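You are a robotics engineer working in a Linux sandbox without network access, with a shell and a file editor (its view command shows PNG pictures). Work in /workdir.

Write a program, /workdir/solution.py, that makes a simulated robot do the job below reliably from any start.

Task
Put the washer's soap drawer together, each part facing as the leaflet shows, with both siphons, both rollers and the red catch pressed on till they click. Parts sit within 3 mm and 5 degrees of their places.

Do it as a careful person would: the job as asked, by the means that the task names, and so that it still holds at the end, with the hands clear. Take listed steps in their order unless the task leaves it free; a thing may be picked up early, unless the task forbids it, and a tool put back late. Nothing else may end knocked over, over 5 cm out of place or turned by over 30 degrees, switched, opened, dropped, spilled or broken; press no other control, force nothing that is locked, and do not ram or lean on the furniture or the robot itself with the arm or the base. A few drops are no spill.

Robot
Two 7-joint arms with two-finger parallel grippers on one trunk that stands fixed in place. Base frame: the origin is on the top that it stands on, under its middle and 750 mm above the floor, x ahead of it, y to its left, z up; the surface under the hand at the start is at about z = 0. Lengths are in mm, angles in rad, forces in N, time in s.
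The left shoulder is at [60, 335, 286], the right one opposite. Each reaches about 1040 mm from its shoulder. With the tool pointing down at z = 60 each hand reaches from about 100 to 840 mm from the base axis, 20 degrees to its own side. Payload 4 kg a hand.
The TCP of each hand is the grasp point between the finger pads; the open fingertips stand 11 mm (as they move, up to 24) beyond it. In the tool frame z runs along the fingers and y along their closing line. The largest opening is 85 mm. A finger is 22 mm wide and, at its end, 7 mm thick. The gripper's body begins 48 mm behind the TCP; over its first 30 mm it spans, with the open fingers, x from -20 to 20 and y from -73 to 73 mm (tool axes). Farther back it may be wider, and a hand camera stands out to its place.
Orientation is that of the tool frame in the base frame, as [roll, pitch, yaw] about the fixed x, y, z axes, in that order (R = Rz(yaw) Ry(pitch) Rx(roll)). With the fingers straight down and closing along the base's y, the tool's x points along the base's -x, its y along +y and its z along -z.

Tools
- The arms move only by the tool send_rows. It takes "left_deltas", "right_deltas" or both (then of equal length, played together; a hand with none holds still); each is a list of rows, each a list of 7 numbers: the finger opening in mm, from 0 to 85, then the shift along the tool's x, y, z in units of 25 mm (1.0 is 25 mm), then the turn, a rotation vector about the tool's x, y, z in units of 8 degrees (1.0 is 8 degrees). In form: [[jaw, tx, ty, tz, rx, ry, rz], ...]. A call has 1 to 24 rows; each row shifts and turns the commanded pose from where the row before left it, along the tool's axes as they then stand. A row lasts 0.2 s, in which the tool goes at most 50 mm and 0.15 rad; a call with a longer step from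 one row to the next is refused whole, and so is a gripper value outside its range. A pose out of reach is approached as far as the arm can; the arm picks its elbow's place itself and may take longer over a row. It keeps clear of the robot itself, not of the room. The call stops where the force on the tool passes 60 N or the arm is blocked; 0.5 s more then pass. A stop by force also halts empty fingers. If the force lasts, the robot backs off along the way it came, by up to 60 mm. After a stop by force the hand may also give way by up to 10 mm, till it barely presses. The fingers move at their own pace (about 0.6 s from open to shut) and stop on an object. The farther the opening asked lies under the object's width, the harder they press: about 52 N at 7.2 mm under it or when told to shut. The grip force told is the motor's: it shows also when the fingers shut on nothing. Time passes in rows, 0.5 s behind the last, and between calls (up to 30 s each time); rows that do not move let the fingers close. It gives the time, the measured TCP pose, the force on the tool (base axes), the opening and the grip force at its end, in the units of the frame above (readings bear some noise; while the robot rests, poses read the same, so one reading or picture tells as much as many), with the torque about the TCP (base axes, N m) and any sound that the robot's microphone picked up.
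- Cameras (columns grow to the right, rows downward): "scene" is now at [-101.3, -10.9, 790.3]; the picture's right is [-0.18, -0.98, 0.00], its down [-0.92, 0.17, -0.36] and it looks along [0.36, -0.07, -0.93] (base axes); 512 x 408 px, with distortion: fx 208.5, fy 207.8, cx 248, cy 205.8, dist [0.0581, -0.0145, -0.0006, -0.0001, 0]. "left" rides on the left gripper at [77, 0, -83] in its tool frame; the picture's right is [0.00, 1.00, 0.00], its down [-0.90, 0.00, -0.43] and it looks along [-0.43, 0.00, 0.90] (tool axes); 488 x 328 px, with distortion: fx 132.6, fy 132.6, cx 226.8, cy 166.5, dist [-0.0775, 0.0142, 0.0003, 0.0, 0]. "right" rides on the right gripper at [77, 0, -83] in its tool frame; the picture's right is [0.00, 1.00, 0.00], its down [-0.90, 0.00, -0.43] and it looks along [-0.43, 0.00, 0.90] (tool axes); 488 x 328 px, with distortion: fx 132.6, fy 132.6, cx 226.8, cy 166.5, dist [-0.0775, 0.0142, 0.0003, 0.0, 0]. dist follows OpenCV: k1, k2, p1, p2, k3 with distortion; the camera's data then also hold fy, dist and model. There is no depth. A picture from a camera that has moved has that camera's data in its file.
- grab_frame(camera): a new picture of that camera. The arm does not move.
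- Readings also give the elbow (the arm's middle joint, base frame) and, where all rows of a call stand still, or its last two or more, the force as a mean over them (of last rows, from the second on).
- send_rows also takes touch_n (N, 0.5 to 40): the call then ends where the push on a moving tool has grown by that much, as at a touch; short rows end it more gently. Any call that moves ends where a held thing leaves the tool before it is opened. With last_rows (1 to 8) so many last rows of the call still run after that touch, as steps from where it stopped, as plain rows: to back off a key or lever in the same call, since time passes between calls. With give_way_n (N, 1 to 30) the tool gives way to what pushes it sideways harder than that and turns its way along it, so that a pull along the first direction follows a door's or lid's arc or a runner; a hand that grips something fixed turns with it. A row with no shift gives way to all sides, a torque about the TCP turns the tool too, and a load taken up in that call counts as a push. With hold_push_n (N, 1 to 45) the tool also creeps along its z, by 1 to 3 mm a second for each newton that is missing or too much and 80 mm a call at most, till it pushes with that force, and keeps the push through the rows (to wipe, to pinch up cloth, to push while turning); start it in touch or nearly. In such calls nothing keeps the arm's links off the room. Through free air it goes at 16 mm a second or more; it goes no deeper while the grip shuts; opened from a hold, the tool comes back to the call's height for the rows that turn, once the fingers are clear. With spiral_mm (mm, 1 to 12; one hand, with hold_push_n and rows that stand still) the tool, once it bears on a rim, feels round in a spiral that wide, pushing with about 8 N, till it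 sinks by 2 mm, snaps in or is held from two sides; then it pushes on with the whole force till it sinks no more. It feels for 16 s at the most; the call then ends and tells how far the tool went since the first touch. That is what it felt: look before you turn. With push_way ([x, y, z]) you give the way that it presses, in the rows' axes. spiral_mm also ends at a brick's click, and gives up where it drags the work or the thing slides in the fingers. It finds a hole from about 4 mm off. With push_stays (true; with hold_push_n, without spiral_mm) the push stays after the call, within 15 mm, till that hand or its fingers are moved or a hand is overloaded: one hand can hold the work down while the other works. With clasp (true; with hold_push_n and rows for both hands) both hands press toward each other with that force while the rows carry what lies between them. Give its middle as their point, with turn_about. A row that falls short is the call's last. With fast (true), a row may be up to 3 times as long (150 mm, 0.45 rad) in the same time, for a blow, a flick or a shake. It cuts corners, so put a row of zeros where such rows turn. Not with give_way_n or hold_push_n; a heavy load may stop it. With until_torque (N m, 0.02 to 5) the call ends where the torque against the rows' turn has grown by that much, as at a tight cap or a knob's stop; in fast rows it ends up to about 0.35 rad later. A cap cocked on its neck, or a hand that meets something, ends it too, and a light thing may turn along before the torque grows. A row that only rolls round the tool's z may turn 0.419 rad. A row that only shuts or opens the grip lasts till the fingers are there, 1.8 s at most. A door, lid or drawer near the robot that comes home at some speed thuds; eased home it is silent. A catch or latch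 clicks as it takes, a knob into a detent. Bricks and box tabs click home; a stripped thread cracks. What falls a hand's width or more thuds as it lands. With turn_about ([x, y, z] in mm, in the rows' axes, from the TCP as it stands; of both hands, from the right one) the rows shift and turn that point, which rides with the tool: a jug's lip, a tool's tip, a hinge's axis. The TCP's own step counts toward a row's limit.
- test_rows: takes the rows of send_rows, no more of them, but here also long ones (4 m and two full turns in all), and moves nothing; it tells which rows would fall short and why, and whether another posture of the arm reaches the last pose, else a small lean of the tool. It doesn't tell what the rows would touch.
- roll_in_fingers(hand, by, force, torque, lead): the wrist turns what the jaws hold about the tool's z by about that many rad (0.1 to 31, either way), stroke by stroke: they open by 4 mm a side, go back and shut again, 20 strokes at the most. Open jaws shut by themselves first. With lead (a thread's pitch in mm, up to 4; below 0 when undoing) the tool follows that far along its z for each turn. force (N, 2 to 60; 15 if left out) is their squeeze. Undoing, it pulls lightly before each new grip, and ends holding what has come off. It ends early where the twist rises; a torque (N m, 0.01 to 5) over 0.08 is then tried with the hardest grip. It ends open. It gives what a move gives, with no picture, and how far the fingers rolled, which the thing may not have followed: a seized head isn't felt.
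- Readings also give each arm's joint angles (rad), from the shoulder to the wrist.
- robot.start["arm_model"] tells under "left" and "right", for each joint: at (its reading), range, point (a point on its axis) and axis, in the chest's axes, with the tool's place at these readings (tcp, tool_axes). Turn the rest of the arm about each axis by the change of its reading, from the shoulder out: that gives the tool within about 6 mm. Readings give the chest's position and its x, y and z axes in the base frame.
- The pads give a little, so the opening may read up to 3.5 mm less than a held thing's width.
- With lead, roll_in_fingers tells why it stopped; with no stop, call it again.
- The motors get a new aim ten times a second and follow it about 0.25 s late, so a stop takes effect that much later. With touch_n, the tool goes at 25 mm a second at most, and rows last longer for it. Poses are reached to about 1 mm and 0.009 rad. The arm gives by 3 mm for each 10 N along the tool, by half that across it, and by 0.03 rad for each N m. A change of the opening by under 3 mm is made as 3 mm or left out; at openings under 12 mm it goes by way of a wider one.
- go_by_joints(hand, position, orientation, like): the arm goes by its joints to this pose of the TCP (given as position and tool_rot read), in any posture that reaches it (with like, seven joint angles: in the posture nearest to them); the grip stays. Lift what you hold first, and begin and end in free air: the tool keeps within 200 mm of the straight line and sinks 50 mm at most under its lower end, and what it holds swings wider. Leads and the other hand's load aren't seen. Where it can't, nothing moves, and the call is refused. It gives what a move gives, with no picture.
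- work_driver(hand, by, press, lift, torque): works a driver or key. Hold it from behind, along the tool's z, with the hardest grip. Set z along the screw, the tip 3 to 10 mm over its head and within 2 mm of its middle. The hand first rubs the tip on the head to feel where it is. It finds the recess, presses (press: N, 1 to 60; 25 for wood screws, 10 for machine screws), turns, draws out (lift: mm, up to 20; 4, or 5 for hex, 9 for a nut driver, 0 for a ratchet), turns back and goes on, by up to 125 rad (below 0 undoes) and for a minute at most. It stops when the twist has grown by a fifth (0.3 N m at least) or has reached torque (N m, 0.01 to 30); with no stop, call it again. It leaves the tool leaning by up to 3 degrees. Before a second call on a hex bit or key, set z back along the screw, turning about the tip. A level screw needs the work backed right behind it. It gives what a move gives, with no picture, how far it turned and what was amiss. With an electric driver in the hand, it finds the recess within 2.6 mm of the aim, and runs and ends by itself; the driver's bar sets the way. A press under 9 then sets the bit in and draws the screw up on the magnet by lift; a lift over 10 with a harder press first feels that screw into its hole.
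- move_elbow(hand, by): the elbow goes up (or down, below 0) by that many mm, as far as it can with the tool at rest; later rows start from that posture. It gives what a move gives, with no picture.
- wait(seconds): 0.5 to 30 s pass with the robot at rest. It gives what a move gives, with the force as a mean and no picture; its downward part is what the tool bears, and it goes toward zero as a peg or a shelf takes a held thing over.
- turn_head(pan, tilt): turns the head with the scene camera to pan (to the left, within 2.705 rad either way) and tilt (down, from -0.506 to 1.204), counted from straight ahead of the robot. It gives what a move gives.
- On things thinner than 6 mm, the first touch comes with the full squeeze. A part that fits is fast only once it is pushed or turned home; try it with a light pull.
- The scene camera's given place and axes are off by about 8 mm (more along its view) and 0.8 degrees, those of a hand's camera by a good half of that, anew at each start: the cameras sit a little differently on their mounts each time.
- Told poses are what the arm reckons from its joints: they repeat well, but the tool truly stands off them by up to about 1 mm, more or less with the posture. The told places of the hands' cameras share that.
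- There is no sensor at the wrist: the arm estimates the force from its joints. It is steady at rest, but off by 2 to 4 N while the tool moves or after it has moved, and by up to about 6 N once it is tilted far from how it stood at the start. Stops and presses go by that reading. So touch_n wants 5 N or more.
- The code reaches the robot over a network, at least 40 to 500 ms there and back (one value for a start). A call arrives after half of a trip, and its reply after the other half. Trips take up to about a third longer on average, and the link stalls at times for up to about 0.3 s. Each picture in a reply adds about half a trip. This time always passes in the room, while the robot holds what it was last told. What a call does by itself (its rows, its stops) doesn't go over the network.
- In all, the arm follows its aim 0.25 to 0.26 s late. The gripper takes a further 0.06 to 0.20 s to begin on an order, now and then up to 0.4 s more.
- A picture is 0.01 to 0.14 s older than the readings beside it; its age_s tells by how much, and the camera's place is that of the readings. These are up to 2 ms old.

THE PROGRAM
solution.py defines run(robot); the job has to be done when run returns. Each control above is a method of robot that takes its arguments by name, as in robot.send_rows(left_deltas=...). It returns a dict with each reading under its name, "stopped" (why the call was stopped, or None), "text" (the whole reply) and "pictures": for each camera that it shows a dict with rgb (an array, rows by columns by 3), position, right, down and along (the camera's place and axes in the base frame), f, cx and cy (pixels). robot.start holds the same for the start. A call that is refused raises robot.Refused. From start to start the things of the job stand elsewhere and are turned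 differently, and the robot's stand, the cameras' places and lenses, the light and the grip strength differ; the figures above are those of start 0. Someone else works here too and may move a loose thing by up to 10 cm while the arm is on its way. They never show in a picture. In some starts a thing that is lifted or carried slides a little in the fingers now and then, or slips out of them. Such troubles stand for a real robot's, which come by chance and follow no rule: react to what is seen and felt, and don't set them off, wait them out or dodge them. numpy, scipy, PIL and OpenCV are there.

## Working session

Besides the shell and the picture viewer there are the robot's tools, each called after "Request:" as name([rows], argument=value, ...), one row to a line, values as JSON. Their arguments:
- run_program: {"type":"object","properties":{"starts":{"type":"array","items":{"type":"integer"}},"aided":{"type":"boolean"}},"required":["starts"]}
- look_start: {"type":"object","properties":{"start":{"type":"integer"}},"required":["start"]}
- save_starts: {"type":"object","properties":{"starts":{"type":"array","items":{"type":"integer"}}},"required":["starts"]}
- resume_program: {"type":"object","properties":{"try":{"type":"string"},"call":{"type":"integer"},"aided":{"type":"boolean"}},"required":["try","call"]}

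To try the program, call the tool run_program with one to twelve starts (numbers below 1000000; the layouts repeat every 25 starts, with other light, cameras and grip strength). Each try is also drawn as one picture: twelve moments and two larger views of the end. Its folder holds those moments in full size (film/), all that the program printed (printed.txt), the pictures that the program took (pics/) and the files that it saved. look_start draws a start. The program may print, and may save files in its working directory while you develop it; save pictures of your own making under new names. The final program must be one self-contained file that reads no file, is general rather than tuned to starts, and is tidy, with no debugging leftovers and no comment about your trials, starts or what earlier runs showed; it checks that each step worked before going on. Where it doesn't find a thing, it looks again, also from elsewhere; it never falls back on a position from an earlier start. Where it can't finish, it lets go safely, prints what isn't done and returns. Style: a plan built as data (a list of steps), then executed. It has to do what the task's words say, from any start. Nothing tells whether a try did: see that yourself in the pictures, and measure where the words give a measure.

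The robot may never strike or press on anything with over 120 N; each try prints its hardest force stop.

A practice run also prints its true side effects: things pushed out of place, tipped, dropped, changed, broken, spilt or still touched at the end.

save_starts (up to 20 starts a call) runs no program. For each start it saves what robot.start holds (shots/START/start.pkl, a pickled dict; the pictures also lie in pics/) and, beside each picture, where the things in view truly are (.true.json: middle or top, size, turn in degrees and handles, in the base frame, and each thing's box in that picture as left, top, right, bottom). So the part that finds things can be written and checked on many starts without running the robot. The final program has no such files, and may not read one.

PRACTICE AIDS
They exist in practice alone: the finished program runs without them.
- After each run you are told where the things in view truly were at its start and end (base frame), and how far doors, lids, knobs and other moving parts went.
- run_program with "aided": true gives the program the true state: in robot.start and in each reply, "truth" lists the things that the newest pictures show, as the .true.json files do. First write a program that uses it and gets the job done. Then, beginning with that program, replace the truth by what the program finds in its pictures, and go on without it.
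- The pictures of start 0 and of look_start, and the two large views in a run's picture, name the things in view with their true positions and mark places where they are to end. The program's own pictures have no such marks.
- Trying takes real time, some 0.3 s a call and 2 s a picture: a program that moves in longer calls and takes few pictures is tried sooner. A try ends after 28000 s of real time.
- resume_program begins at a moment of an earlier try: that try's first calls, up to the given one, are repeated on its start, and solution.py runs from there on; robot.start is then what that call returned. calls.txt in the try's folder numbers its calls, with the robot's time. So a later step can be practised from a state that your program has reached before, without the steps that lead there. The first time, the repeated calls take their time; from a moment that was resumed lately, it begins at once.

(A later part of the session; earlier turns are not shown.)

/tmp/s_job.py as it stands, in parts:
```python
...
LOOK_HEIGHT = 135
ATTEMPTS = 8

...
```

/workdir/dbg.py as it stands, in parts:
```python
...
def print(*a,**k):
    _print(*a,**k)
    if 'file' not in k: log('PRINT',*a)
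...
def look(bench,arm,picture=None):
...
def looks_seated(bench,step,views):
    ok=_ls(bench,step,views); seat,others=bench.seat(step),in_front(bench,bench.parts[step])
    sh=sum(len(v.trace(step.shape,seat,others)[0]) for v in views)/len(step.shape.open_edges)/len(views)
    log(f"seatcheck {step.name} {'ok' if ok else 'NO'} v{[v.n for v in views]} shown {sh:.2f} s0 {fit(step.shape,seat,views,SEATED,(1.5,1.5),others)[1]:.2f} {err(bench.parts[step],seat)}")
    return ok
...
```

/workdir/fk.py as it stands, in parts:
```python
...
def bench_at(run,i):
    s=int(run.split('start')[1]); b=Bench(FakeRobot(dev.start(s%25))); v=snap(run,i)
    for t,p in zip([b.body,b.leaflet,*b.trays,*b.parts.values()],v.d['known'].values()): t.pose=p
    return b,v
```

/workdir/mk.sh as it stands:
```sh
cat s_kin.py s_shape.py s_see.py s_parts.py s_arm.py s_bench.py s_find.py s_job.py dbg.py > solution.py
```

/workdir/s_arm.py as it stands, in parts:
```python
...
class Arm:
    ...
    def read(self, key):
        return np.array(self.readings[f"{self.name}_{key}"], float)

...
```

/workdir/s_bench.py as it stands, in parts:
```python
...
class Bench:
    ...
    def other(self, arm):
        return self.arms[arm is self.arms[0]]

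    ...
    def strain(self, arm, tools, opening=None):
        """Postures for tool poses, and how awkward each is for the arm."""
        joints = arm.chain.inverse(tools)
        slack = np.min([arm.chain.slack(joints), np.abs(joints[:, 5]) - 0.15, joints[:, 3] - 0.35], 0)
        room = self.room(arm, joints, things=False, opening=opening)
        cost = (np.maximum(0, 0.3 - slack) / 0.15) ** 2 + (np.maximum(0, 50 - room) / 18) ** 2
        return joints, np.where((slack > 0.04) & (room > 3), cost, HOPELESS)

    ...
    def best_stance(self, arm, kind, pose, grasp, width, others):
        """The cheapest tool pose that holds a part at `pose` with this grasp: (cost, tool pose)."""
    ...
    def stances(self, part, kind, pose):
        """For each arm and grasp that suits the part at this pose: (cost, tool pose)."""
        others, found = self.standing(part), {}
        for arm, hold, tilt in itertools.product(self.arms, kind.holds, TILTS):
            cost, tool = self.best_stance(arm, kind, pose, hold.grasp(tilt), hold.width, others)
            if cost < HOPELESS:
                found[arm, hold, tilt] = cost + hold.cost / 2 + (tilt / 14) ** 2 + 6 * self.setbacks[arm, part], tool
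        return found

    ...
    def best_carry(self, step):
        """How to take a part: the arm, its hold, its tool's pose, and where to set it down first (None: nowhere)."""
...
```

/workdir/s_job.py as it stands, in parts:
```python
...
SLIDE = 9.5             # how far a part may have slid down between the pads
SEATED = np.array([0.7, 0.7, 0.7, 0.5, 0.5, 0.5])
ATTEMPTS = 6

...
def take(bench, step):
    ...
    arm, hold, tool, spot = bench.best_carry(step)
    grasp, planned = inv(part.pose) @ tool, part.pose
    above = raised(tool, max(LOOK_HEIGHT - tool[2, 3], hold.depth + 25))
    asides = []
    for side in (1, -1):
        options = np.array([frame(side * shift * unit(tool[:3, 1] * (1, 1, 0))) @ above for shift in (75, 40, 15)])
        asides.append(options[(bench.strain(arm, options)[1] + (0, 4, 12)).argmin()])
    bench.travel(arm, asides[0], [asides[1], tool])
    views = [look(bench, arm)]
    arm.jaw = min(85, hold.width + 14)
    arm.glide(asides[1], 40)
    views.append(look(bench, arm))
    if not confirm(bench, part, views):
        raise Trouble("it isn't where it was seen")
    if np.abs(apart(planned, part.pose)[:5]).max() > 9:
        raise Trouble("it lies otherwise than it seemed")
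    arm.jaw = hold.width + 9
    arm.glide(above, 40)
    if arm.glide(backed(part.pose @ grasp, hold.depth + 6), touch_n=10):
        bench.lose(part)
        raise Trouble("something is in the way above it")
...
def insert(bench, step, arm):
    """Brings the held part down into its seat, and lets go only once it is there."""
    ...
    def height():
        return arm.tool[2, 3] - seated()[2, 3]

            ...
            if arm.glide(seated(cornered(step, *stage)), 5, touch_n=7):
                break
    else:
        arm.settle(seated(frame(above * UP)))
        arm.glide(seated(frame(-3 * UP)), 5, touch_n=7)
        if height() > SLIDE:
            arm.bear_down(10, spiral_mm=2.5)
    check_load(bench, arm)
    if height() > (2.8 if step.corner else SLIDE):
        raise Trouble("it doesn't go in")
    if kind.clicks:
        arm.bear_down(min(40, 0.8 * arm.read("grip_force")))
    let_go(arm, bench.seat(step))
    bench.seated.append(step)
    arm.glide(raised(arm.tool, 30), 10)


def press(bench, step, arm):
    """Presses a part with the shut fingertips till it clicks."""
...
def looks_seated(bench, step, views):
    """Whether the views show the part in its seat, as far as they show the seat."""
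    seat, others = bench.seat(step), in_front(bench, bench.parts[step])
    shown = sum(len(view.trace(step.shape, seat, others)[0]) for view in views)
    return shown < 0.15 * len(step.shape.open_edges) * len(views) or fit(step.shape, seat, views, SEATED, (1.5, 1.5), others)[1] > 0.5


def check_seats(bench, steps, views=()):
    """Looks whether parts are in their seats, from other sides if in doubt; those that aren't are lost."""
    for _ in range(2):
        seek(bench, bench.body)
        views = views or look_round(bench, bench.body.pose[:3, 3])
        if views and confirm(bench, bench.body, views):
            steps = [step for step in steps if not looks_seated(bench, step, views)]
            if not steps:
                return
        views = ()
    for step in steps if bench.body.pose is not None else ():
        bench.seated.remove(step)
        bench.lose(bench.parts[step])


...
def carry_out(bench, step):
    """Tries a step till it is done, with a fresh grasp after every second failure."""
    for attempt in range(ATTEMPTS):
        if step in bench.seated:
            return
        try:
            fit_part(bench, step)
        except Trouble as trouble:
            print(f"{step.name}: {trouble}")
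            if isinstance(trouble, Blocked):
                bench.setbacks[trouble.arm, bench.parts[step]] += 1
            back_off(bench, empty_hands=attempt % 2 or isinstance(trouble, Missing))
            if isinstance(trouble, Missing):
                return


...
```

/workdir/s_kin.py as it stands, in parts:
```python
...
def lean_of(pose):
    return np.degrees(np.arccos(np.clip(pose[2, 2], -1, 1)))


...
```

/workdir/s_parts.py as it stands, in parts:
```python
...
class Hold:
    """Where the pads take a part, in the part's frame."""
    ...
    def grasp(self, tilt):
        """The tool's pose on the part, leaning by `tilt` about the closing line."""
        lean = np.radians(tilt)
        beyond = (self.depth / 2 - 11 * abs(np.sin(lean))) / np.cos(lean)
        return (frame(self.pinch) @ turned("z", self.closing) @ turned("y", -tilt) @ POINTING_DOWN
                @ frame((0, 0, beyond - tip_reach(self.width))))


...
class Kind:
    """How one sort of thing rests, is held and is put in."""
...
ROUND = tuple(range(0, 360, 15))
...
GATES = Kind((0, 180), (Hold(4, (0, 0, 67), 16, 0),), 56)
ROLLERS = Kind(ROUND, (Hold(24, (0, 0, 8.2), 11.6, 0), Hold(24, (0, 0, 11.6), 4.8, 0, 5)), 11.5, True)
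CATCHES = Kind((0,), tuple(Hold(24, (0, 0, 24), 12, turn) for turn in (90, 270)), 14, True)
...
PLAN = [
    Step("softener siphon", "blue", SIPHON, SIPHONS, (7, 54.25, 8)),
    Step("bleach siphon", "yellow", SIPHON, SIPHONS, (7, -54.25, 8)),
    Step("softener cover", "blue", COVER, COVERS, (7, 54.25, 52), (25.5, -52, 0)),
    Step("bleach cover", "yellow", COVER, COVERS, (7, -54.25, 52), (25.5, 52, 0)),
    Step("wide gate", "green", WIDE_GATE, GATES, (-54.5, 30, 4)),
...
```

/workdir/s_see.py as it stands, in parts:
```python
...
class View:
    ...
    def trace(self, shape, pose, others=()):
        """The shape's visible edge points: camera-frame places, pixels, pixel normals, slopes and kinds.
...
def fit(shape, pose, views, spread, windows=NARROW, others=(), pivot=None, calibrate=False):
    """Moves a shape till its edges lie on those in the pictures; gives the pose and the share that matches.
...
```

```bash
cd /workdir && awk '/>> take right roller/{f=1} /check_seats/{if(f&&n++>0)exit} f' runs/021_start15/log.txt | cut -c1-210 | head -90
```

```text
[528 c233] >> take right roller
[538 c234]    rJ  at [ 112.7 -522.7  339.8] F [ 1.7 -0.7  1.3] w 33.3 g 0.0 
[538 c235]   REFUSED Blocked('the left arm is blocked: it found no way there; nothing moved')
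[541 c236]    lJ  at [376.1 -54.5 308.7] F [0.  0.2 0.9] w 12.9 g 0.1 
[541 c237]   REFUSED Blocked('the left arm is blocked: it found no way there; nothing moved')
[543 c238]    lJ  at [ 312.3 -248.5  236.7] F [-1.  -0.8  0.5] w 12.9 g 0.2 
[543 c239]   REFUSED Blocked('the left arm is blocked: it found no way there; nothing moved')
[554 c240]    l {'touch_n': 12} at [ 162.4 -397.9  136.4] F [ 0.5 -0.1 -0.2] w 12.9 g 0.0 
[555 c242]    l  at [ 210.6 -425.4  135.6] F [-0.7  0.1  0.5] w 38.1 g 0.0 
[555 c243] confirm right roller ok v[65, 66] sup 0.97 col 1.04 lin 0.66 shown 1.00 [ 193.1 -426.1    4.   -88.9    0. ] err [ 0.8 -0.5  0.   0.  -0.  -0. ] tilt 0
[558 c244]    l  at [ 196.8 -418.3  135.6] F [-0.5 -0.3 -0.6] w 32.6 g 0.1 
[562 c245]    l {'touch_n': 10} at [ 197.1 -418.6   50.2] F [-1.   0.1 -0.1] w 32.6 g 0.1 
[562 c246] confirm right roller ok v[65, 66, 67] sup 0.91 col 0.85 lin 0.68 shown 1.00 [ 193.  -426.     4.   -88.9    0. ] err [ 0.9 -0.5  0.   0.  -0.  -0. ] tilt 0
[564 c247]    l {'touch_n': 8} at [ 197.2 -418.6   38.7] F [ 0.3 -0.7 -0.2] w 32.6 g 0.1 
[565 c248]    l  at [ 197.5 -419.8   43.2] F [ 0.3 -0.2  3.4] w 0.0 g 41.1 
[567 c249]    l  at [ 197.5 -419.5   43.3] F [-0.1 -0.6 -0.7] w 32.6 g 0.0 
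[567 c249] PRINT right roller: it isn't in the fingers
[568 c250]    l  at [ 197.2 -418.4   59.1] F [-0.4 -0.6 -0.6] w 32.6 g 0.0 
[570 c251]    l  at [ 196.9 -417.8  185.1] F [-0.2 -0.5 -0.5] w 32.6 g 0.0 
[570 c251] >> look_round
[575 c252]    lJ  at [252.8 277.1 340.1] F [ 0.2 -0.5 -0.8] w 32.6 g 0.1 
[587 c253]    rJ  at [ 202.3 -417.8  200.1] F [ 1.5 -1.8  0.1] w 33.3 g 0.1 
[594 c255]    rJ  at [ 183.7 -419.3  199.7] F [ 1.4 -0.5  0. ] w 33.3 g 0.1 
[601 c257]    rJ  at [ 189.3 -437.2  200.4] F [0.8 0.  1.3] w 33.3 g 0.1 
[601 c258] confirm tray ok v[68, 69, 70] sup 0.76 col 1.50 lin 0.98 shown 0.70 [ 276.1 -527.6    0.    74.4    0. ] err [-0.2  3.1  0.  -0.   0.   0.4] tilt 0
[601 c258] confirm front panel ok v[68, 69, 70] sup 0.94 col 1.38 lin 0.63 shown 0.84 [ 267.  -550.4    4.   -15.4    0. ] err [0.7 1.8 0.  0.  0.  0.6] tilt 0
[601 c258] confirm release catch ok v[68, 69, 70] sup 0.78 col 0.92 lin 0.50 shown 1.00 [ 364.9 -494.6    4.  -104.5    0. ] err [-1.6 -0.2  0.  -0.   0.   1.5] tilt 0
[601 c258] locate right roller ok v[68, 69, 70] sup 0.99 col 1.26 lin 0.66 shown 1.00 [ 194.  -432.2    4.   -41.     0. ] err [ 0.3 -1.2  0.   0.   0.   0. ] tilt 0
[601 c258] >> take right roller
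[612 c259]    rJ  at [ 161.4 -502.1  340. ] F [ 0.9 -1.4  1. ] w 33.3 g 0.1 
[612 c260]   REFUSED Blocked('the left arm is blocked: it found no way there; nothing moved')
[615 c261]    lJ  at [385.7 -57.8 307.9] F [ 0.4 -0.5 -0.8] w 32.6 g 0.1 
[615 c262]   REFUSED Blocked('the left arm is blocked: it found no way there; nothing moved')
[618 c263]    lJ  at [ 317.9 -257.7  237. ] F [-0.5 -0.8  0.3] w 32.6 g 0.1 
[618 c264]   REFUSED Blocked('the left arm is blocked: it found no way there; nothing moved')
[628 c265]    l {'touch_n': 12} at [ 169.3 -402.2  143.1] F [-0.5  0.9  0.4] w 32.6 g 0.1 ["left hand out of reach, approached as far as the arm can: row 9 (row 9: the arm would meet the robot's body; short by 
[628 c265] PRINT right roller: the left arm is blocked: it fell short
[630 c266]    l  at [ 169.2 -402.8  162.7] F [-1.  -1.  -0.7] w 32.6 g 0.1 
[631 c267]    l  at [ 168.8 -403.   184. ] F [-0.4  0.6 -1.6] w 32.6 g 0.1 
[631 c267] >> take right roller
[638 c268]    lJ  at [252.5 277.9 339.2] F [ 0.1 -0.6 -0.1] w 32.6 g 0.0 
[641 c269]    rJ  at [ 168.7 -503.4  135.2] F [-0.4  0.5  0.5] w 33.3 g 0.0 
[643 c271]    r  at [ 234.4 -368.2  135.4] F [-1.1 -1.8  1.5] w 38.4 g 0.1 
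[643 c272] confirm right roller ok v[71, 72] sup 0.96 col 1.10 lin 0.55 shown 1.00 [ 193.8 -432.3    4.   -41.     0. ] err [ 0.2 -1.   0.  -0.  -0.   0. ] tilt 0
[644 c273]    r  at [ 201.2 -436.   134.5] F [0.6 0.8 0.1] w 33.3 g 0.0 
[649 c274]    r {'touch_n': 10} at [ 201.5 -435.8   49.7] F [ 0.  -1.   1.3] w 33.3 g 0.1 
[649 c275] confirm right roller ok v[71, 72, 73] sup 0.94 col 1.04 lin 0.52 shown 1.00 [ 193.6 -432.4    4.   -41.     0. ] err [ 0.3 -0.8  0.   0.   0.   0. ] tilt 0
[651 c276]    r {'touch_n': 8} at [ 201.2 -436.7   38.6] F [-0.9 -1.   1.3] w 33.3 g 0.0 
[652 c277]    r  at [ 201.3 -436.8   39.1] F [-0.6 -1.   2.5] w 23.1 g 50.9 
[654 c278]    r  at [ 201.3 -437.    58.9] F [-1.5  1.5 -0.4] w 23.1 g 50.8 
[655 c279]    r  at [ 201.1 -436.4  185.3] F [ 0.7 -1.4 -0.1] w 23.1 g 50.9 
[655 c279] took right Hold(width=24, pinch=(0, 0, 11.6), depth=4.8, closing=0, cost=5) tilt 20 detour False
[655 c279] >> insert right roller right
[655 c279] PRINT right roller: the right arm is blocked: it can't reach the seat with this grasp
[655 c279] >> insert right roller right
[655 c279] PRINT right roller: the right arm is blocked: it can't reach the seat with this grasp
[655 c279] >> set_down right
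[661 c280]    rJ  at [108.5  67.3 184.7] F [ 1.  -1.1  0.3] w 23.1 g 51.4 
[668 c281]    r {'touch_n': 10} at [108.5  66.9  50.5] F [0.3 0.6 1. ] w 23.1 g 51.0 
[669 c282]    r {'touch_n': 6} at [108.3  66.8  35. ] F [-1.3  0.4  3.1] w 23.1 g 50.8 ["stopped in row 4 (right hand): TOUCH; the commanded pose now lies on the row's line, as far along as the tool go"]
[671 c283]    r  at [108.4  66.9  34.9] F [-1.3  0.3  2.5] w 33.7 g 0.1 
[672 c284]    r  at [108.6  67.7  55.3] F [ 0.7 -0.3  0.4] w 33.7 g 0.1 
[674 c285]    r  at [109.3  68.2 185.6] F [ 0.3 -1.1 -1.2] w 33.7 g 0.0 
[674 c285] >> take right roller
[680 c286]    rJ  at [ 252.5 -277.9  340.1] F [-0.1  0.6 -0.2] w 33.7 g 0.1 
[685 c287]    lJ  at [ 84.   -8.  134.6] F [-0.2 -0.5 -0.2] w 32.6 g 0.0 
[687 c289]    l  at [122.4 136.1 135.1] F [ 0.5 -0.8 -0.9] w 38.1 g 0.0 
[687 c290] confirm right roller ok v[74, 75] sup 0.99 col 1.28 lin 0.67 shown 1.00 [99.7 65.6  0.  -0.   0. ] err [ 0.6 -0.5  0.   0.   0.  -0. ] tilt 0
[690 c291]    l  at [104.4  64.6 135.1] F [ 0.3  0.8 -0.2] w 32.6 g 0.1 
[695 c292]    l {'touch_n': 10} at [102.6  63.7  45.7] F [ 0.4  0.2 -0.4] w 32.6 g 0.0 
[695 c293] confirm right roller ok v[74, 75, 76] sup 0.99 col 1.29 lin 0.71 shown 1.00 [99.4 65.5  0.  -0.   0. ] err [ 0.7 -0.3  0.   0.   0.  -0. ] tilt 0
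[698 c294]    l {'touch_n': 8} at [102.5  64.4  27.5] F [-0.2  0.   0.8] w 32.6 g 0.0 
[699 c295]    l  at [102.4  64.5  27.5] F [-0.2  0.1  1.1] w 23.5 g 50.3 
[700 c296]    l  at [102.6  64.5  47.6] F [-1.3  1.1  0.1] w 23.5 g 51.0 
[702 c297]    l  at [102.6  65.4 185.2] F [-0.2  0.1  0.3] w 23.5 g 50.7 
[702 c297] took left Hold(width=24, pinch=(0, 0, 8.2), depth=11.6, closing=0, cost=0) tilt 10 detour False
[702 c297] >> insert right roller left
[705 c298]    rJ  at [ 253.7 -380.6  339.6] F [ 0.4  0.  -0.3] w 33.7 g 0.1 
[714 c299]    lJ  at [ 393.6 -168.3  184.6] F [-0.7  0.6 -0.5] w 23.5 g 50.4 
[714 c300] inhand right roller [ 0.3 -0.7 -0.1] tilt 0
[714 c300] confirm drawer body ok v[77] sup 0.95 col 1.04 lin 0.90 shown 0.41 [269.1 -99.4   0.  -90.1   0. ] err [-1.6  0.1  0.   0.  -0.  -0.1] tilt 0
[719 c301]    l {'touch_n': 10} at [ 392.9 -167.5  101.3] F [0.6 1.6 0. ] w 23.5 g 51.3 
[719 c302] inhand right roller [-0.  -0.5  0.2] tilt 0
[719 c302] confirm drawer body ok v[78] sup 0.92 col 1.06 lin 0.80 shown 0.33 [269.3 -99.4   0.  -90.1   0. ] err [-1.6  0.3  0.   0.  -0.  -0.1] tilt 0
[721 c303]    l {'touch_n': 10} at [ 393.1 -168.    94.7] F [ 0.3  0.7 -0.2] w 23.5 g 50.5 
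[723 c304]    l {'touch_n': 7} at [ 393.1 -167.9   83.5] F [-0.2 -0.5 -0.3] w 23.5 g 51.1 ["stopped in row 5 (left hand): TOUCH; the commanded pose now lies on the row's line, as far along as the tool got"]
[726 c305]    l {'hold_push_n': 10.0, 'spiral_mm': 2.5} at [ 391.7 -167.3   74.7] F [-0.2  0.5  0.8] w 23.5 g 50.3 ['the left tool went since the first touch: [-1.5, 0.7, -8.7]', 'stopped in row 8 (left hand): 
[728 c306]    lJ  at [ 391.7 -167.3   74.7] F [-0.2  0.4  0.8] w 23.5 g 50.8 
[730 c307]    l {'hold_push_n': 40.0} at [ 393.4 -170.    71. ] F [-5.5  9.7 40.7] w 23.5 g 50.4 ['heard: snap']
[732 c308]    l {'hold_push_n': 7.0} at [ 393.2 -169.7   71. ] F [ 0.8 -1.4  7.6] w 23.5 g 50.5 
```

```bash
cd /workdir && awk '/>> insert release catch/{f=1} />> take front/{if(f)exit} f' runs/021_start14/log.txt | cut -c1-230; echo; for s in 2 14 15 19; do grep -A12 ">> insert .* cover" runs/021_start$s/log.txt | grep -E "inhand|TOUCH" | cut -c1-110; done
```

```text
[580 c292] >> insert release catch left
[583 c293]    rJ  at [ 234.4 -429.1  340. ] F [ 0.1 -0.4 -1.8] w 32.8 g 0.1 
[595 c294]    lJ  at [ 201.3 -222.8  185.2] F [0.  2.6 0.1] w 23.9 g 43.8 
[595 c295] inhand release catch [-0.2 -0.2 -0.4] tilt 0
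[595 c295] confirm drawer body ok v[78] sup 0.97 col 0.85 lin 0.80 shown 0.54 [ 260.  -114.6    0.   150.9    0. ] err [-0.1  0.1  0.  -0.  -0.  -0.1] tilt 0
[598 c296]    l {'touch_n': 10} at [ 199.6 -222.   116.8] F [0.3 2.4 1.8] w 23.9 g 43.7 
[598 c297] inhand release catch [-0.4 -0.8  0. ] tilt 0
[598 c297] confirm drawer body ok v[79] sup 0.98 col 0.78 lin 0.83 shown 0.41 [ 259.8 -115.     0.   151.     0. ] err [-0.1  0.5  0.  -0.  -0.   0. ] tilt 0
[599 c298]    l {'touch_n': 10} at [ 200.4 -222.8  110.5] F [0.  1.6 1.2] w 23.9 g 43.7 
[600 c299]    l  at [ 200.1 -222.6  110. ] F [0.5 0.8 0.9] w 23.9 g 44.4 
[602 c300]    l {'touch_n': 7} at [ 200.6 -222.9   98.2] F [-0.4  1.5  0.2] w 23.9 g 43.8 ["stopped in row 5 (left hand): TOUCH; the commanded pose now lies on the row's line, as far along as the tool got"]
[620 c301]    l {'hold_push_n': 10.0, 'spiral_mm': 2.5} at [ 203.  -222.2   87.9] F [-2.4  5.4 10.1] w 23.9 g 44.5 ['the left tool went since the first touch: [2.5, 0.9, 0.0]']
[620 c302]    lJ  at [ 203.2 -222.4   88. ] F [-1.7  3.3  2.1] w 23.9 g 43.5 
[622 c303]    l {'hold_push_n': 34.800000000000004} at [ 204.5 -225.4   87.6] F [-3.2 10.9 34.5] w 23.9 g 43.7 
[624 c304]    l {'hold_push_n': 7.0} at [ 204.5 -225.2   87.9] F [-0.2  1.2  7.1] w 23.9 g 44.1 
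[625 c305]    lJ  at [ 205.  -225.5   88. ] F [-1.4  3.2  1.2] w 23.9 g 43.7 
[626 c306]    l  at [ 205.1 -225.4   87.8] F [0.1 2.9 0. ] w 32.8 g 0.0 
[628 c307]    l  at [ 205.1 -225.1  118.1] F [ 0.1  0.7 -0.8] w 32.8 g 0.0 
[628 c308] >> press release catch left
[629 c309]    l  at [ 205.1 -225.1  117.9] F [ 0.2  0.5 -0.7] w 0.0 g 35.5 
[630 c310]    l  at [ 200.  -223.3  108.4] F [0.  1.7 1. ] w 0.0 g 35.6 
[631 c311]    l {'touch_n': 7} at [ 200.2 -224.1  101.3] F [-0.1  2.   1.5] w 0.0 g 33.9 ["stopped in row 3 (left hand): TOUCH; the commanded pose now lies on the row's line, as far along as the tool got"]
[634 c312]    l {'hold_push_n': 45.0} at [ 200.8 -227.1   99.8] F [-2.5 13.2 45.9] w 0.0 g 33.9 ['heard: snap']
[635 c313]    l {'hold_push_n': 7.0} at [ 200.5 -226.2  100. ] F [ 1.5 -0.2  7.1] w 0.0 g 34.2 
[636 c314]    lJ  at [ 201.1 -226.5   99.9] F [0.3 1.7 1. ] w 0.0 g 35.1 
[638 c315]    l  at [ 199.4 -223.4  130.3] F [-1.   1.9  0.3] w 0.0 g 35.6 
[639 c316]    l  at [ 199.5 -223.2  150. ] F [0.5 1.1 0. ] w 0.0 g 35.6 
[640 c317]    l  at [ 199.2 -222.8  184.8] F [-0.2  0.6  0.2] w 0.0 g 35.2 
[640 c318] >> check_seats
[640 c318] confirm drawer body NO v[80, 81] sup 0.51 col 0.84 lin 0.68 shown 0.47 [ 263.4 -119.2    0.   151.4    0. ] err [ 0.6 -2.2  0.  -0.  -0.  -0.6] tilt 0
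[640 c318] >> look_round
[644 c319]    lJ  at [253.7 276.1 339.6] F [0.2 0.5 1.4] w 0.0 g 35.4 
[651 c320]    rJ  at [ 256.1 -103.5  200.1] F [ 0.3 -1.7  0.5] w 32.8 g 0.0 
[658 c322]    rJ  at [ 252.  -123.9  200.2] F [-0.9 -1.6 -1. ] w 32.8 g 0.1 
[665 c324]    rJ  at [ 271.8 -117.8  200. ] F [ 0.2 -1.2 -0.5] w 32.8 g 0.1 
[665 c325] locate drawer body ok v[82, 83, 84] sup 0.86 col 0.67 lin 0.66 shown 0.96 [ 263.9 -121.4    0.   151.9    0. ] err [-0.9 -0.6  0.   0.   0.  -0.1] tilt 0
[665 c325] >> look_round
[680 c326]    rJ  at [ 260.8 -109.7  200. ] F [ 1.2 -1.2 -0.7] w 32.8 g 0.1 
[686 c328]    rJ  at [ 255.5 -130.   200.2] F [ 0.  -0.5 -0.1] w 32.8 g 0.3 
[694 c330]    rJ  at [ 275.5 -124.6  199.9] F [-0.7 -1.8  0.5] w 32.8 g 0.0 
[694 c331] confirm drawer body ok v[85, 86, 87] sup 0.94 col 1.04 lin 0.71 shown 0.60 [ 264.  -121.4    0.   151.9    0. ] err [-0.9 -0.6  0.  -0.   0.  -0.1] tilt 0
[694 c331] seatcheck release catch ok v[85, 86, 87] shown 0.34 s0 0.87 err [-1.2  0.4 -0.  -0.   0.   0.9] tilt 0

[298 c101] inhand softener cover [ 0.7 -0.8  0.5] tilt 1
[302 c103] inhand softener cover [ 0.7 -1.3  0.5] tilt 1
[370 c138] inhand bleach cover [ 0.6 -0.3 -0.4] tilt 1
[374 c140] inhand bleach cover [-0.  -0.6 -0.6] tilt 1
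[377 c142]    l {'touch_n': 10} at [ 271.7 -141.8   92.1] F [-1.4 -0.1  1.7] w 12.2 g 45.9 ["stopped in row 3 
[280 c102] inhand softener cover [1.2 1.2 0.2] tilt 1
[284 c104] inhand softener cover [0.4 0.9 0.8] tilt 1
[287 c106]    r {'touch_n': 10} at [ 226.2 -154.8   92.1] F [ 2.1 -1.5  1.4] w 12.0 g 43.7 ["stopped in row 3 
[323 c132] inhand bleach cover [-0.3  0.3  0.2] tilt 0
[327 c134] inhand bleach cover [ 0.5 -0.7  0.7] tilt 0
[330 c136]    l {'touch_n': 10} at [281.7 -62.7  90.7] F [0.2 1.8 1.1] w 12.0 g 43.8 ["stopped in row 3 (left 
[282 c101] inhand softener cover [-0.7 -0.5 -0.1] tilt 0
[287 c103] inhand softener cover [-0.8 -0.5  0.6] tilt 0
[290 c105]    r {'touch_n': 10} at [ 323.  -110.6   90.8] F [ 2.4 -0.7  1.4] w 11.9 g 50.6 ["stopped in row 3 
[341 c131] inhand bleach cover [-0.1 -1.   0. ] tilt 1
[346 c133] inhand bleach cover [ 0.4 -0.5  0. ] tilt 1
[349 c135]    l {'touch_n': 10} at [ 212.8 -115.6   91.4] F [ 0.3 -1.1  1.1] w 11.9 g 50.9 ["stopped in row 3 
[324 c101] inhand softener cover [0.6 0.2 1.4] tilt 0
[328 c103] inhand softener cover [ 0.5 -0.   1. ] tilt 0
[331 c105]    r {'touch_n': 10} at [ 274.4 -119.    89.8] F [-0.7  0.2  4.2] w 12.0 g 42.4 ["stopped in row 3 
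[370 c131] inhand bleach cover [ 0.8 -0.1 -0.5] tilt 0
[375 c133] inhand bleach cover [0.4 0.1 0.2] tilt 0
[379 c135]    r {'touch_n': 10} at [184.8 -55.2  90.2] F [-1.4  0.1  3.3] w 12.0 g 41.8 ["stopped in row 3 (ri
```

```bash
cd /workdir && for f in $(grep -l "left the tool" runs/0*/log.txt); do echo == $f; grep -B3 -A6 -m1 "left the tool" $f | cut -c1-190 | grep -v "confirm\|>>"; done 2>&1 | head -60; grep -h "~~MOVED" runs/01[3-9]*/log.txt runs/02*/log.txt | cut -c1-150
```

```text
== runs/014_start21/log.txt
[1642 c364]   REFUSED Refused('it found no way there; nothing moved')
[1645 c365]    rJ  at [ 187.5 -235.5  208. ] F [ 8.9  0.8 -3.2] w 19.1 g 40.6 
[1645 c366]   REFUSED Refused('it found no way there; nothing moved')
[1646 c367]    rJ  at [ 169.2 -235.2  205.2] F [ 1.1 -1.4 -0.6] w 0.0 g 32.9 ['stopped (right hand): the held thing left the tool; the commanded pose is now the measured one']
[1646 c367] Traceback (most recent call last):
  File "solution.py", line 783, in swing
    reply = self.call(self.robot.go_by_joints, hand=self.name, position=goal[:3, 3].tolist(),
                      orientation=Rotation.from_matrix(goal[:3, :3]).as_euler("xyz").tolist(),
                      like=joints.tolist())
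  File "solution.py", line 1432, in call
== runs/019_start2/log.txt
[484 c216]    l {'touch_n': 8} at [391.2 149.8  86.9] F [-0.1  0.   1.6] w 12.8 g 0.1 
[485 c217]    l  at [391.1 149.8  87.1] F [-0.3 -0.1  1.7] w 3.8 g 42.3 
[486 c218]    l  at [391.5 149.3 107.2] F [-1.7  0.   0.8] w 0.0 g 29.5 
[487 c219]    l  at [391.3 149.7 153.7] F [-1.  -0.8 -0.3] w 0.0 g 36.8 ['stopped in row 2 (left hand): the held thing left the tool; the commanded pose is now the measured one']
[488 c220]    l  at [391.4 149.5 154.1] F [-0.8 -0.7  0.1] w 12.8 g 0.0 
[488 c220] PRINT narrow gate: the narrow gate isn't in the fingers
[489 c221]    l  at [391.  149.7 174.2] F [-1.  -0.2 -0.4] w 12.8 g 0.0 
[490 c222]    l  at [391.3 150.  184.7] F [-0.2  0.  -1.7] w 12.8 g 0.0 
[494 c223]    lJ  at [401.5 155.8 199.4] F [-1.5 -0.5  1.4] w 12.8 g 0.0 
== runs/019_start7/log.txt
[553 c284]    r {'touch_n': 8} at [ 313.6 -558.    78.1] F [ 0.5 -0.7  0. ] w 26.8 g 0.0 
[555 c285]    r  at [ 313.7 -558.2   78.2] F [ 0.4 -1.1 -0.1] w 18.0 g 38.1 
[556 c286]    r  at [ 313.4 -558.3   98.4] F [ 0.4 -1.1 -2.1] w 18.0 g 37.6 
[557 c287]    r  at [ 313.3 -557.6  183.7] F [ 0.1 -1.1 -1.5] w 0.0 g 30.6 ['stopped in row 3 (right hand): the held thing left the tool; the commanded pose is now the measured one']
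[558 c288]    r  at [ 313.5 -557.7  183.5] F [ 0.6  0.1 -0.9] w 26.8 g 0.1 
[558 c288] PRINT front panel: the front panel isn't in the fingers
[566 c289]    rJ  at [ 332.2 -534.8  200.3] F [ 1.3 -1.8 -0.5] w 26.8 g 0.1 
[573 c291]    rJ  at [ 311.7 -531.4  200. ] F [ 0.2 -0.7 -0.3] w 26.8 g 0.0 
[580 c293]    rJ  at [ 319.6 -550.   199.9] F [ 0.5 -1.3 -0.4] w 26.8 g 0.1 
== runs/019_start9/log.txt
[342 c150]    l {'touch_n': 8} at [438.4  94.5  86.7] F [-0.3  0.3  1.9] w 12.7 g 0.1 
[343 c151]    l  at [438.1  94.5  86.7] F [-0.8  0.5  2. ] w 4.0 g 44.4 
[344 c152]    l  at [438.6  94.6 106.8] F [-0.3 -0.1 -1. ] w 4.8 g 0.1 
[345 c153]    l  at [438.5  94.2 127.8] F [ 0.7  0.2 -1.1] w 0.0 g 38.9 ['stopped in row 1 (left hand): the held thing left the tool; the commanded pose is now the measured one']
[346 c154]    l  at [438.7  94.  127.7] F [ 0.8  0.2 -0.9] w 12.7 g 0.0 
[346 c154] PRINT wide gate: the wide gate isn't in the fingers
[347 c155]    l  at [438.   94.  148.3] F [ 0.6  0.9 -1.4] w 12.7 g 0.0 
[348 c156]    l  at [437.8  94.4 185.3] F [ 0.1 -0.4 -1.5] w 12.7 g 0.2 
[351 c157]    rJ  at [ 252.3 -277.   340.1] F [ 0.1 -0.6  0.1] w 20.8 g 0.0 
[259 c67]   ~~MOVED soap drawer body [261.0, -136.0, 30.0] -107.0 0 -> [254.0, -160.0, 161.0] -78.0 0 [130.0, 192.0]
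[267 c70]   ~~MOVED soap drawer body [254.0, -160.0, 161.0] -78.0 0 -> [221.0, 237.0, 316.0] -31.0 1 [285.0, 348.0]
[427 c102]   ~~MOVED soap drawer body [221.0, 238.0, 316.0] -31.0 1 -> [214.0, 433.0, 314.0] 32.0 9 [259.0, 368.0]
[432 c104]   ~~MOVED soap drawer body [214.0, 433.0, 314.0] 32.0 9 -> [197.0, 426.0, 319.0] 8.0 17 [257.0, 382.0]
[437 c106]   ~~MOVED soap drawer body [197.0, 426.0, 319.0] 8.0 17 -> [183.0, 420.0, 325.0] -8.0 28 [247.0, 403.0]
[460 c109]   ~~MOVED soap drawer body [183.0, 420.0, 325.0] -8.0 28 -> [164.0, 282.0, 95.0] -15.0 70 [0.0, 190.0]
[460 c109]   ~~MOVED bleach cover [193.0, 165.0, 19.0] -103.0 20 -> [204.0, 89.0, 10.0] -11.0 0 [0.0, 20.0]
[214 c65]   ~~MOVED soap drawer body [326.0, -139.0, 30.0] -11.0 0 -> [324.0, -138.0, 165.0] -13.0 1 [133.0, 198.0]
[232 c68]   ~~MOVED soap drawer body [324.0, -138.0, 165.0] -13.0 1 -> [208.0, 250.0, 319.0] -49.0 3 [280.0, 358.0]
[382 c98]   ~~MOVED soap drawer body [207.0, 249.0, 314.0] -49.0 9 -> [264.0, 334.0, 181.0] -110.0 29 [94.0, 269.0]
[388 c100]   ~~MOVED soap drawer body [264.0, 334.0, 181.0] -110.0 29 -> [292.0, 274.0, 172.0] -57.0 25 [76.0, 269.0]
[403 c104]   ~~MOVED soap drawer body [292.0, 274.0, 172.0] -57.0 25 -> [241.0, 313.0, 36.0] -94.0 4 [0.0, 72.0]
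[403 c104]   ~~MOVED wide gate [278.0, 130.0, 42.0] -45.0 0 -> [281.0, 117.0, 42.0] -46.0 0 [4.0, 79.0]
[403 c104]   ~~MOVED narrow gate [212.0, 195.0, 42.0] -44.0 0 -> [225.0, 174.0, 41.0] -46.0 66 [3.0, 79.0]
[403 c104]   ~~MOVED soap drawer insert tray [175.0, 93.0, 10.0] -45.0 0 -> [178.0, 82.0, 10.0] -46.0 0 [0.0, 20.0]
[241 c65]   ~~MOVED soap drawer body [364.0, 220.0, 30.0] 78.0 0 -> [365.0, 228.0, 156.0] 90.0 0 [125.0, 186.0]
[252 c68]   ~~MOVED soap drawer body [365.0, 228.0, 156.0] 90.0 0 -> [279.0, -320.0, 311.0] 40.0 1 [277.0, 344.0]
[407 c99]   ~~MOVED soap drawer body [279.0, -320.0, 310.0] 40.0 2 -> [127.0, -539.0, 309.0] -35.0 2 [274.0, 344.0]
[432 c106]   ~~MOVED soap drawer body [127.0, -539.0, 309.0] -35.0 2 -> [524.0, -363.0, 169.0] -115.0 1 [135.0, 203.0]
[440 c108]   ~~MOVED soap drawer body [524.0, -363.0, 169.0] -115.0 1 -> [545.0, -449.0, 169.0] 5.0 2 [135.0, 204.0]
[440 c108]   ~~MOVED spray bottle [500.0, -535.0, 7.0] -90.0 0 -> [556.0, -538.0, -101.0] -82.0 91 [-133.0, -68.0]
[446 c110]   ~~MOVED soap drawer body [545.0, -449.0, 169.0] 5.0 2 -> [609.0, -415.0, 163.0] 96.0 10 [106.0, 221.0]
[462 c112]   ~~MOVED soap drawer body [609.0, -415.0, 163.0] 96.0 10 -> [306.0, -516.0, 172.0] -137.0 27 [91.0, 252.0]
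[462 c112]   ~~MOVED ice melt pouch [585.0, -720.0, 7.0] -85.0 0 -> [435.0, -811.0, -94.0] -46.0 96 [-151.0, -36.0]
[469 c114]   ~~MOVED soap drawer body [306.0, -516.0, 172.0] -137.0 27 -> [302.0, -600.0, 171.0] -19.0 27 [91.0, 251.0]
[476 c116]   ~~MOVED soap drawer body [302.0, -600.0, 171.0] -19.0 27 -> [379.0, -564.0, 170.0] 100.0 29 [89.0, 251.0]
[666 c155]   ~~MOVED soap drawer body [376.0, -582.0, 162.0] 79.0 24 -> [529.0, -359.0, 162.0] -129.0 23 [92.0, 233.0]
[673 c157]   ~~MOVED soap drawer body [529.0, -359.0, 162.0] -129.0 23 -> [539.0, -446.0, 162.0] -10.0 23 [90.0, 233.0]
[680 c159]   ~~MOVED soap drawer body [539.0, -446.0, 162.0] -10.0 23 -> [611.0, -415.0, 161.0] 95.0 6 [115.0, 206.0]
[695 c161]   ~~MOVED soap drawer body [611.0, -415.0, 161.0] 95.0 6 -> [345.0, -507.0, 162.0] -177.0 6 [117.0, 207.0]
[702 c163]   ~~MOVED soap drawer body [345.0, -507.0, 162.0] -177.0 6 -> [276.0, -574.0, 163.0] -56.0 6 [117.0, 208.0]
[709 c165]   ~~MOVED soap drawer body [276.0, -574.0, 163.0] -56.0 6 -> [369.0, -598.0, 162.0] 65.0 6 [117.0, 208.0]
[897 c204]   ~~MOVED soap drawer body [370.0, -592.0, 155.0] 70.0 14 -> [539.0, -352.0, 155.0] -138.0 15 [85.0, 224.0]
[904 c206]   ~~MOVED soap drawer body [539.0, -352.0, 155.0] -138.0 15 -> [529.0, -442.0, 154.0] -18.0 15 [84.0, 225.0]
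[911 c208]   ~~MOVED soap drawer body [529.0, -442.0, 154.0] -18.0 15 -> [609.0, -408.0, 153.0] 100.0 16 [80.0, 226.0]
[926 c210]   ~~MOVED soap drawer body [609.0, -408.0, 153.0] 100.0 16 -> [338.0, -509.0, 153.0] -172.0 16 [79.0, 227.0]
[933 c212]   ~~MOVED soap drawer body [338.0, -509.0, 153.0] -172.0 16 -> [281.0, -578.0, 153.0] -52.0 16 [79.0, 227.0]
[940 c214]   ~~MOVED soap drawer body [281.0, -578.0, 153.0] -52.0 16 -> [369.0, -592.0, 153.0] 68.0 17 [78.0, 227.0]
[1127 c253]   ~~MOVED soap drawer body [371.0, -590.0, 153.0] 71.0 19 -> [537.0, -354.0, 153.0] -137.0 19 [74.0, 231.0]
[1134 c255]   ~~MOVED soap drawer body [537.0, -354.0, 153.0] -137.0 19 -> [532.0, -443.0, 153.0] -16.0 19 [75.0, 231.0]
[1141 c257]   ~~MOVED soap drawer body [532.0, -443.0, 153.0] -16.0 19 -> [608.0, -406.0, 151.0] 102.0 19 [73.0, 230.0]
[1156 c259]   ~~MOVED soap drawer body [608.0, -406.0, 151.0] 102.0 19 -> [336.0, -509.0, 152.0] -170.0 19 [74.0, 230.0]
[1163 c261]   ~~MOVED soap drawer body [336.0, -509.0, 152.0] -170.0 19 -> [282.0, -580.0, 152.0] -50.0 19 [74.0, 230.0]
[1170 c263]   ~~MOVED soap drawer body [282.0, -580.0, 152.0] -50.0 19 -> [370.0, -591.0, 152.0] 70.0 19 [73.0, 231.0]
[1357 c302]   ~~MOVED soap drawer body [370.0, -590.0, 152.0] 70.0 20 -> [538.0, -354.0, 152.0] -137.0 20 [71.0, 232.0]
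[1364 c304]   ~~MOVED soap drawer body [538.0, -354.0, 152.0] -137.0 20 -> [531.0, -442.0, 151.0] -18.0 20 [70.0, 233.0]
[1371 c306]   ~~MOVED soap drawer body [531.0, -442.0, 151.0] -18.0 20 -> [609.0, -405.0, 151.0] 102.0 20 [69.0, 232.0]
[1387 c308]   ~~MOVED soap drawer body [609.0, -405.0, 151.0] 102.0 20 -> [335.0, -510.0, 152.0] -169.0 20 [71.0, 232.0]
[1394 c310]   ~~MOVED soap drawer body [335.0, -510.0, 152.0] -169.0 20 -> [282.0, -579.0, 151.0] -50.0 20 [70.0, 232.0]
[1401 c312]   ~~MOVED soap drawer body [282.0, -579.0, 151.0] -50.0 20 -> [370.0, -590.0, 151.0] 70.0 20 [69.0, 232.0]
[1591 c351]   ~~MOVED soap drawer body [370.0, -589.0, 150.0] 71.0 21 -> [537.0, -356.0, 151.0] -137.0 21 [68.0, 233.0]
[1598 c353]   ~~MOVED soap drawer body [537.0, -356.0, 151.0] -137.0 21 -> [531.0, -442.0, 150.0] -17.0 21 [68.0, 233.0]
[1605 c355]   ~~MOVED soap drawer body [531.0, -442.0, 150.0] -17.0 21 -> [609.0, -405.0, 150.0] 102.0 20 [68.0, 232.0]
[1620 c357]   ~~MOVED soap drawer body [609.0, -405.0, 150.0] 102.0 20 -> [336.0, -510.0, 151.0] -170.0 20 [69.0, 233.0]
[1627 c359]   ~~MOVED soap drawer body [336.0, -510.0, 151.0] -170.0 20 -> [283.0, -579.0, 150.0] -50.0 20 [68.0, 232.0]
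[1634 c361]   ~~MOVED soap drawer body [283.0, -579.0, 150.0] -50.0 20 -> [369.0, -590.0, 150.0] 70.0 20 [68.0, 232.0]
[1646 c368]   ~~MOVED soap drawer body [369.0, -590.0, 150.0] 70.0 20 -> [207.0, -241.0, 39.0] 20.0 5 [0.0, 78.0]
[1646 c368]   ~~MOVED drawer front panel [366.0, -196.0, 41.0] -12.0 0 -> [414.0, -138.0, 22.0] -61.0 90 [4.0, 41.0]
[1646 c368]   ~~MOVED release catch [457.0, -123.0, 19.0] -102.0 0 -> [461.0, -119.0, 23.0] -102.0 16 [4.0, 43.0]
[627 c281]   ~~MOVED drawer front panel [270.0, -415.0, 41.0] 0.0 0 -> [275.0, 111.0, 37.0] -180.0 0 [0.0, 74.0]
[372 c151]   ~~MOVED softener cover [299.0, -249.0, 91.0] -168.0 6 -> [136.0, -146.0, 10.0] 180.0 0 [0.0, 20.0]
[565 c281]   ~~MOVED release catch [342.0, -367.0, 19.0] -88.0 0 -> [341.0, 58.0, 15.0] -30.0 0 [0.0, 30.0]
```

```bash
cd /workdir && python - <<'E'
def sub(f,a,b):
    s=open(f).read(); assert s.count(a)==1,(f,a,s.count(a)); open(f,'w').write(s.replace(a,b))
sub('s_parts.py','''ROLLERS = Kind(ROUND, (Hold(24, (0, 0, 8.2), 11.6, 0), Hold(24, (0, 0, 11.6), 4.8, 0, 5)), 11.5, True)''',
'''ROLLERS = Kind(ROUND, tuple(Hold(24, (0, 0, 14 - depth / 2), depth, 0, cost) for depth, cost in ((11.6, 0), (8, 2), (4.8, 5))), 11.5, True)''')
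sub('s_bench.py','''            cost, tool = self.best_stance(arm, kind, pose, hold.grasp(tilt), hold.width, others)
''','''            if hold.depth - 11 * abs(np.sin(np.radians(tilt))) < 2.8:
                continue
            cost, tool = self.best_stance(arm, kind, pose, hold.grasp(tilt), hold.width, others)
''')
sub('s_bench.py','''        cost = (np.maximum(0, 0.3 - slack) / 0.15) ** 2 + (np.maximum(0, 50 - room) / 18) ** 2
''','''        crossing = np.linalg.norm(tools[:, :2, 3] - 200 * tools[:, :2, 2] - self.other(arm).shoulder[:2], axis=1)
        cost = sum((np.maximum(0, short) / scale) ** 2 for short, scale in ((0.3 - slack, 0.15), (50 - room, 18), (230 - crossing, 25)))
''')
sub('s_job.py','''    if height() > (2.8 if step.corner else SLIDE):''','''    if height() > (2.8 if step.corner else SLIDE) and not arm.clicked:''')
sub('s_job.py','''    views = [look(bench, arm)]
    for _ in range(2):
        if step.kind.clicks and not arm.clicked:
            press(bench, step, arm)
''','''    for _ in range(2):
        if step.kind.clicks and not arm.clicked:
            press(bench, step, arm)
    views = [look(bench, arm)]
''')
sub('s_job.py','''    shown = sum(len(view.trace(step.shape, seat, others)[0]) for view in views)
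    return shown < 0.15 * len(step.shape.open_edges) * len(views) or fit(step.shape, seat, views, SEATED, (1.5, 1.5), others)[1] > 0.5
''','''    shown, whole = (sum(len(view.trace(step.shape, seat, hiding)[0]) for view in views) for hiding in (others, ()))
    return shown <= 0.25 * whole or fit(step.shape, seat, views, SEATED, (1.5, 1.5), others)[1] > 0.5
''')
sub('s_job.py','isinstance(trouble, Missing))\n','isinstance(trouble, (Missing, Blocked)))\n')
sub('s_job.py','ATTEMPTS = 6','ATTEMPTS = 8')
sub('dbg.py','/len(step.shape.open_edges)/len(views)','/max(1,sum(len(v.trace(step.shape,seat)[0]) for v in views))')
E
sh mk.sh; python - <<'E'
import sys; sys.path.insert(0,'/workdir')
from fk import *
b,v=bench_at('021_start15',73); b.seated=PLAN[:7]
import time; t=time.time()
r=b.best_carry(PLAN[7]); print(r[0].name,r[1],180-lean_of(r[2]),r[3],time.time()-t)
for k,(c,t) in sorted(b.stances(b.parts[PLAN[7]],ROLLERS,b.parts[PLAN[7]].pose).items(),key=lambda x:x[1][0]): print(k[0].name,k[1].depth,k[2],round(c,1))
E
```

```text
left Hold(width=24, pinch=(0, 0, 8.2), depth=11.6, closing=0, cost=0) 29.99999999999997 None 2.498669385910034
right 11.6 20 4.4
right 8 20 4.4
right 11.6 30 5.7
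left 11.6 -30 7.5
left 11.6 30 7.5
```

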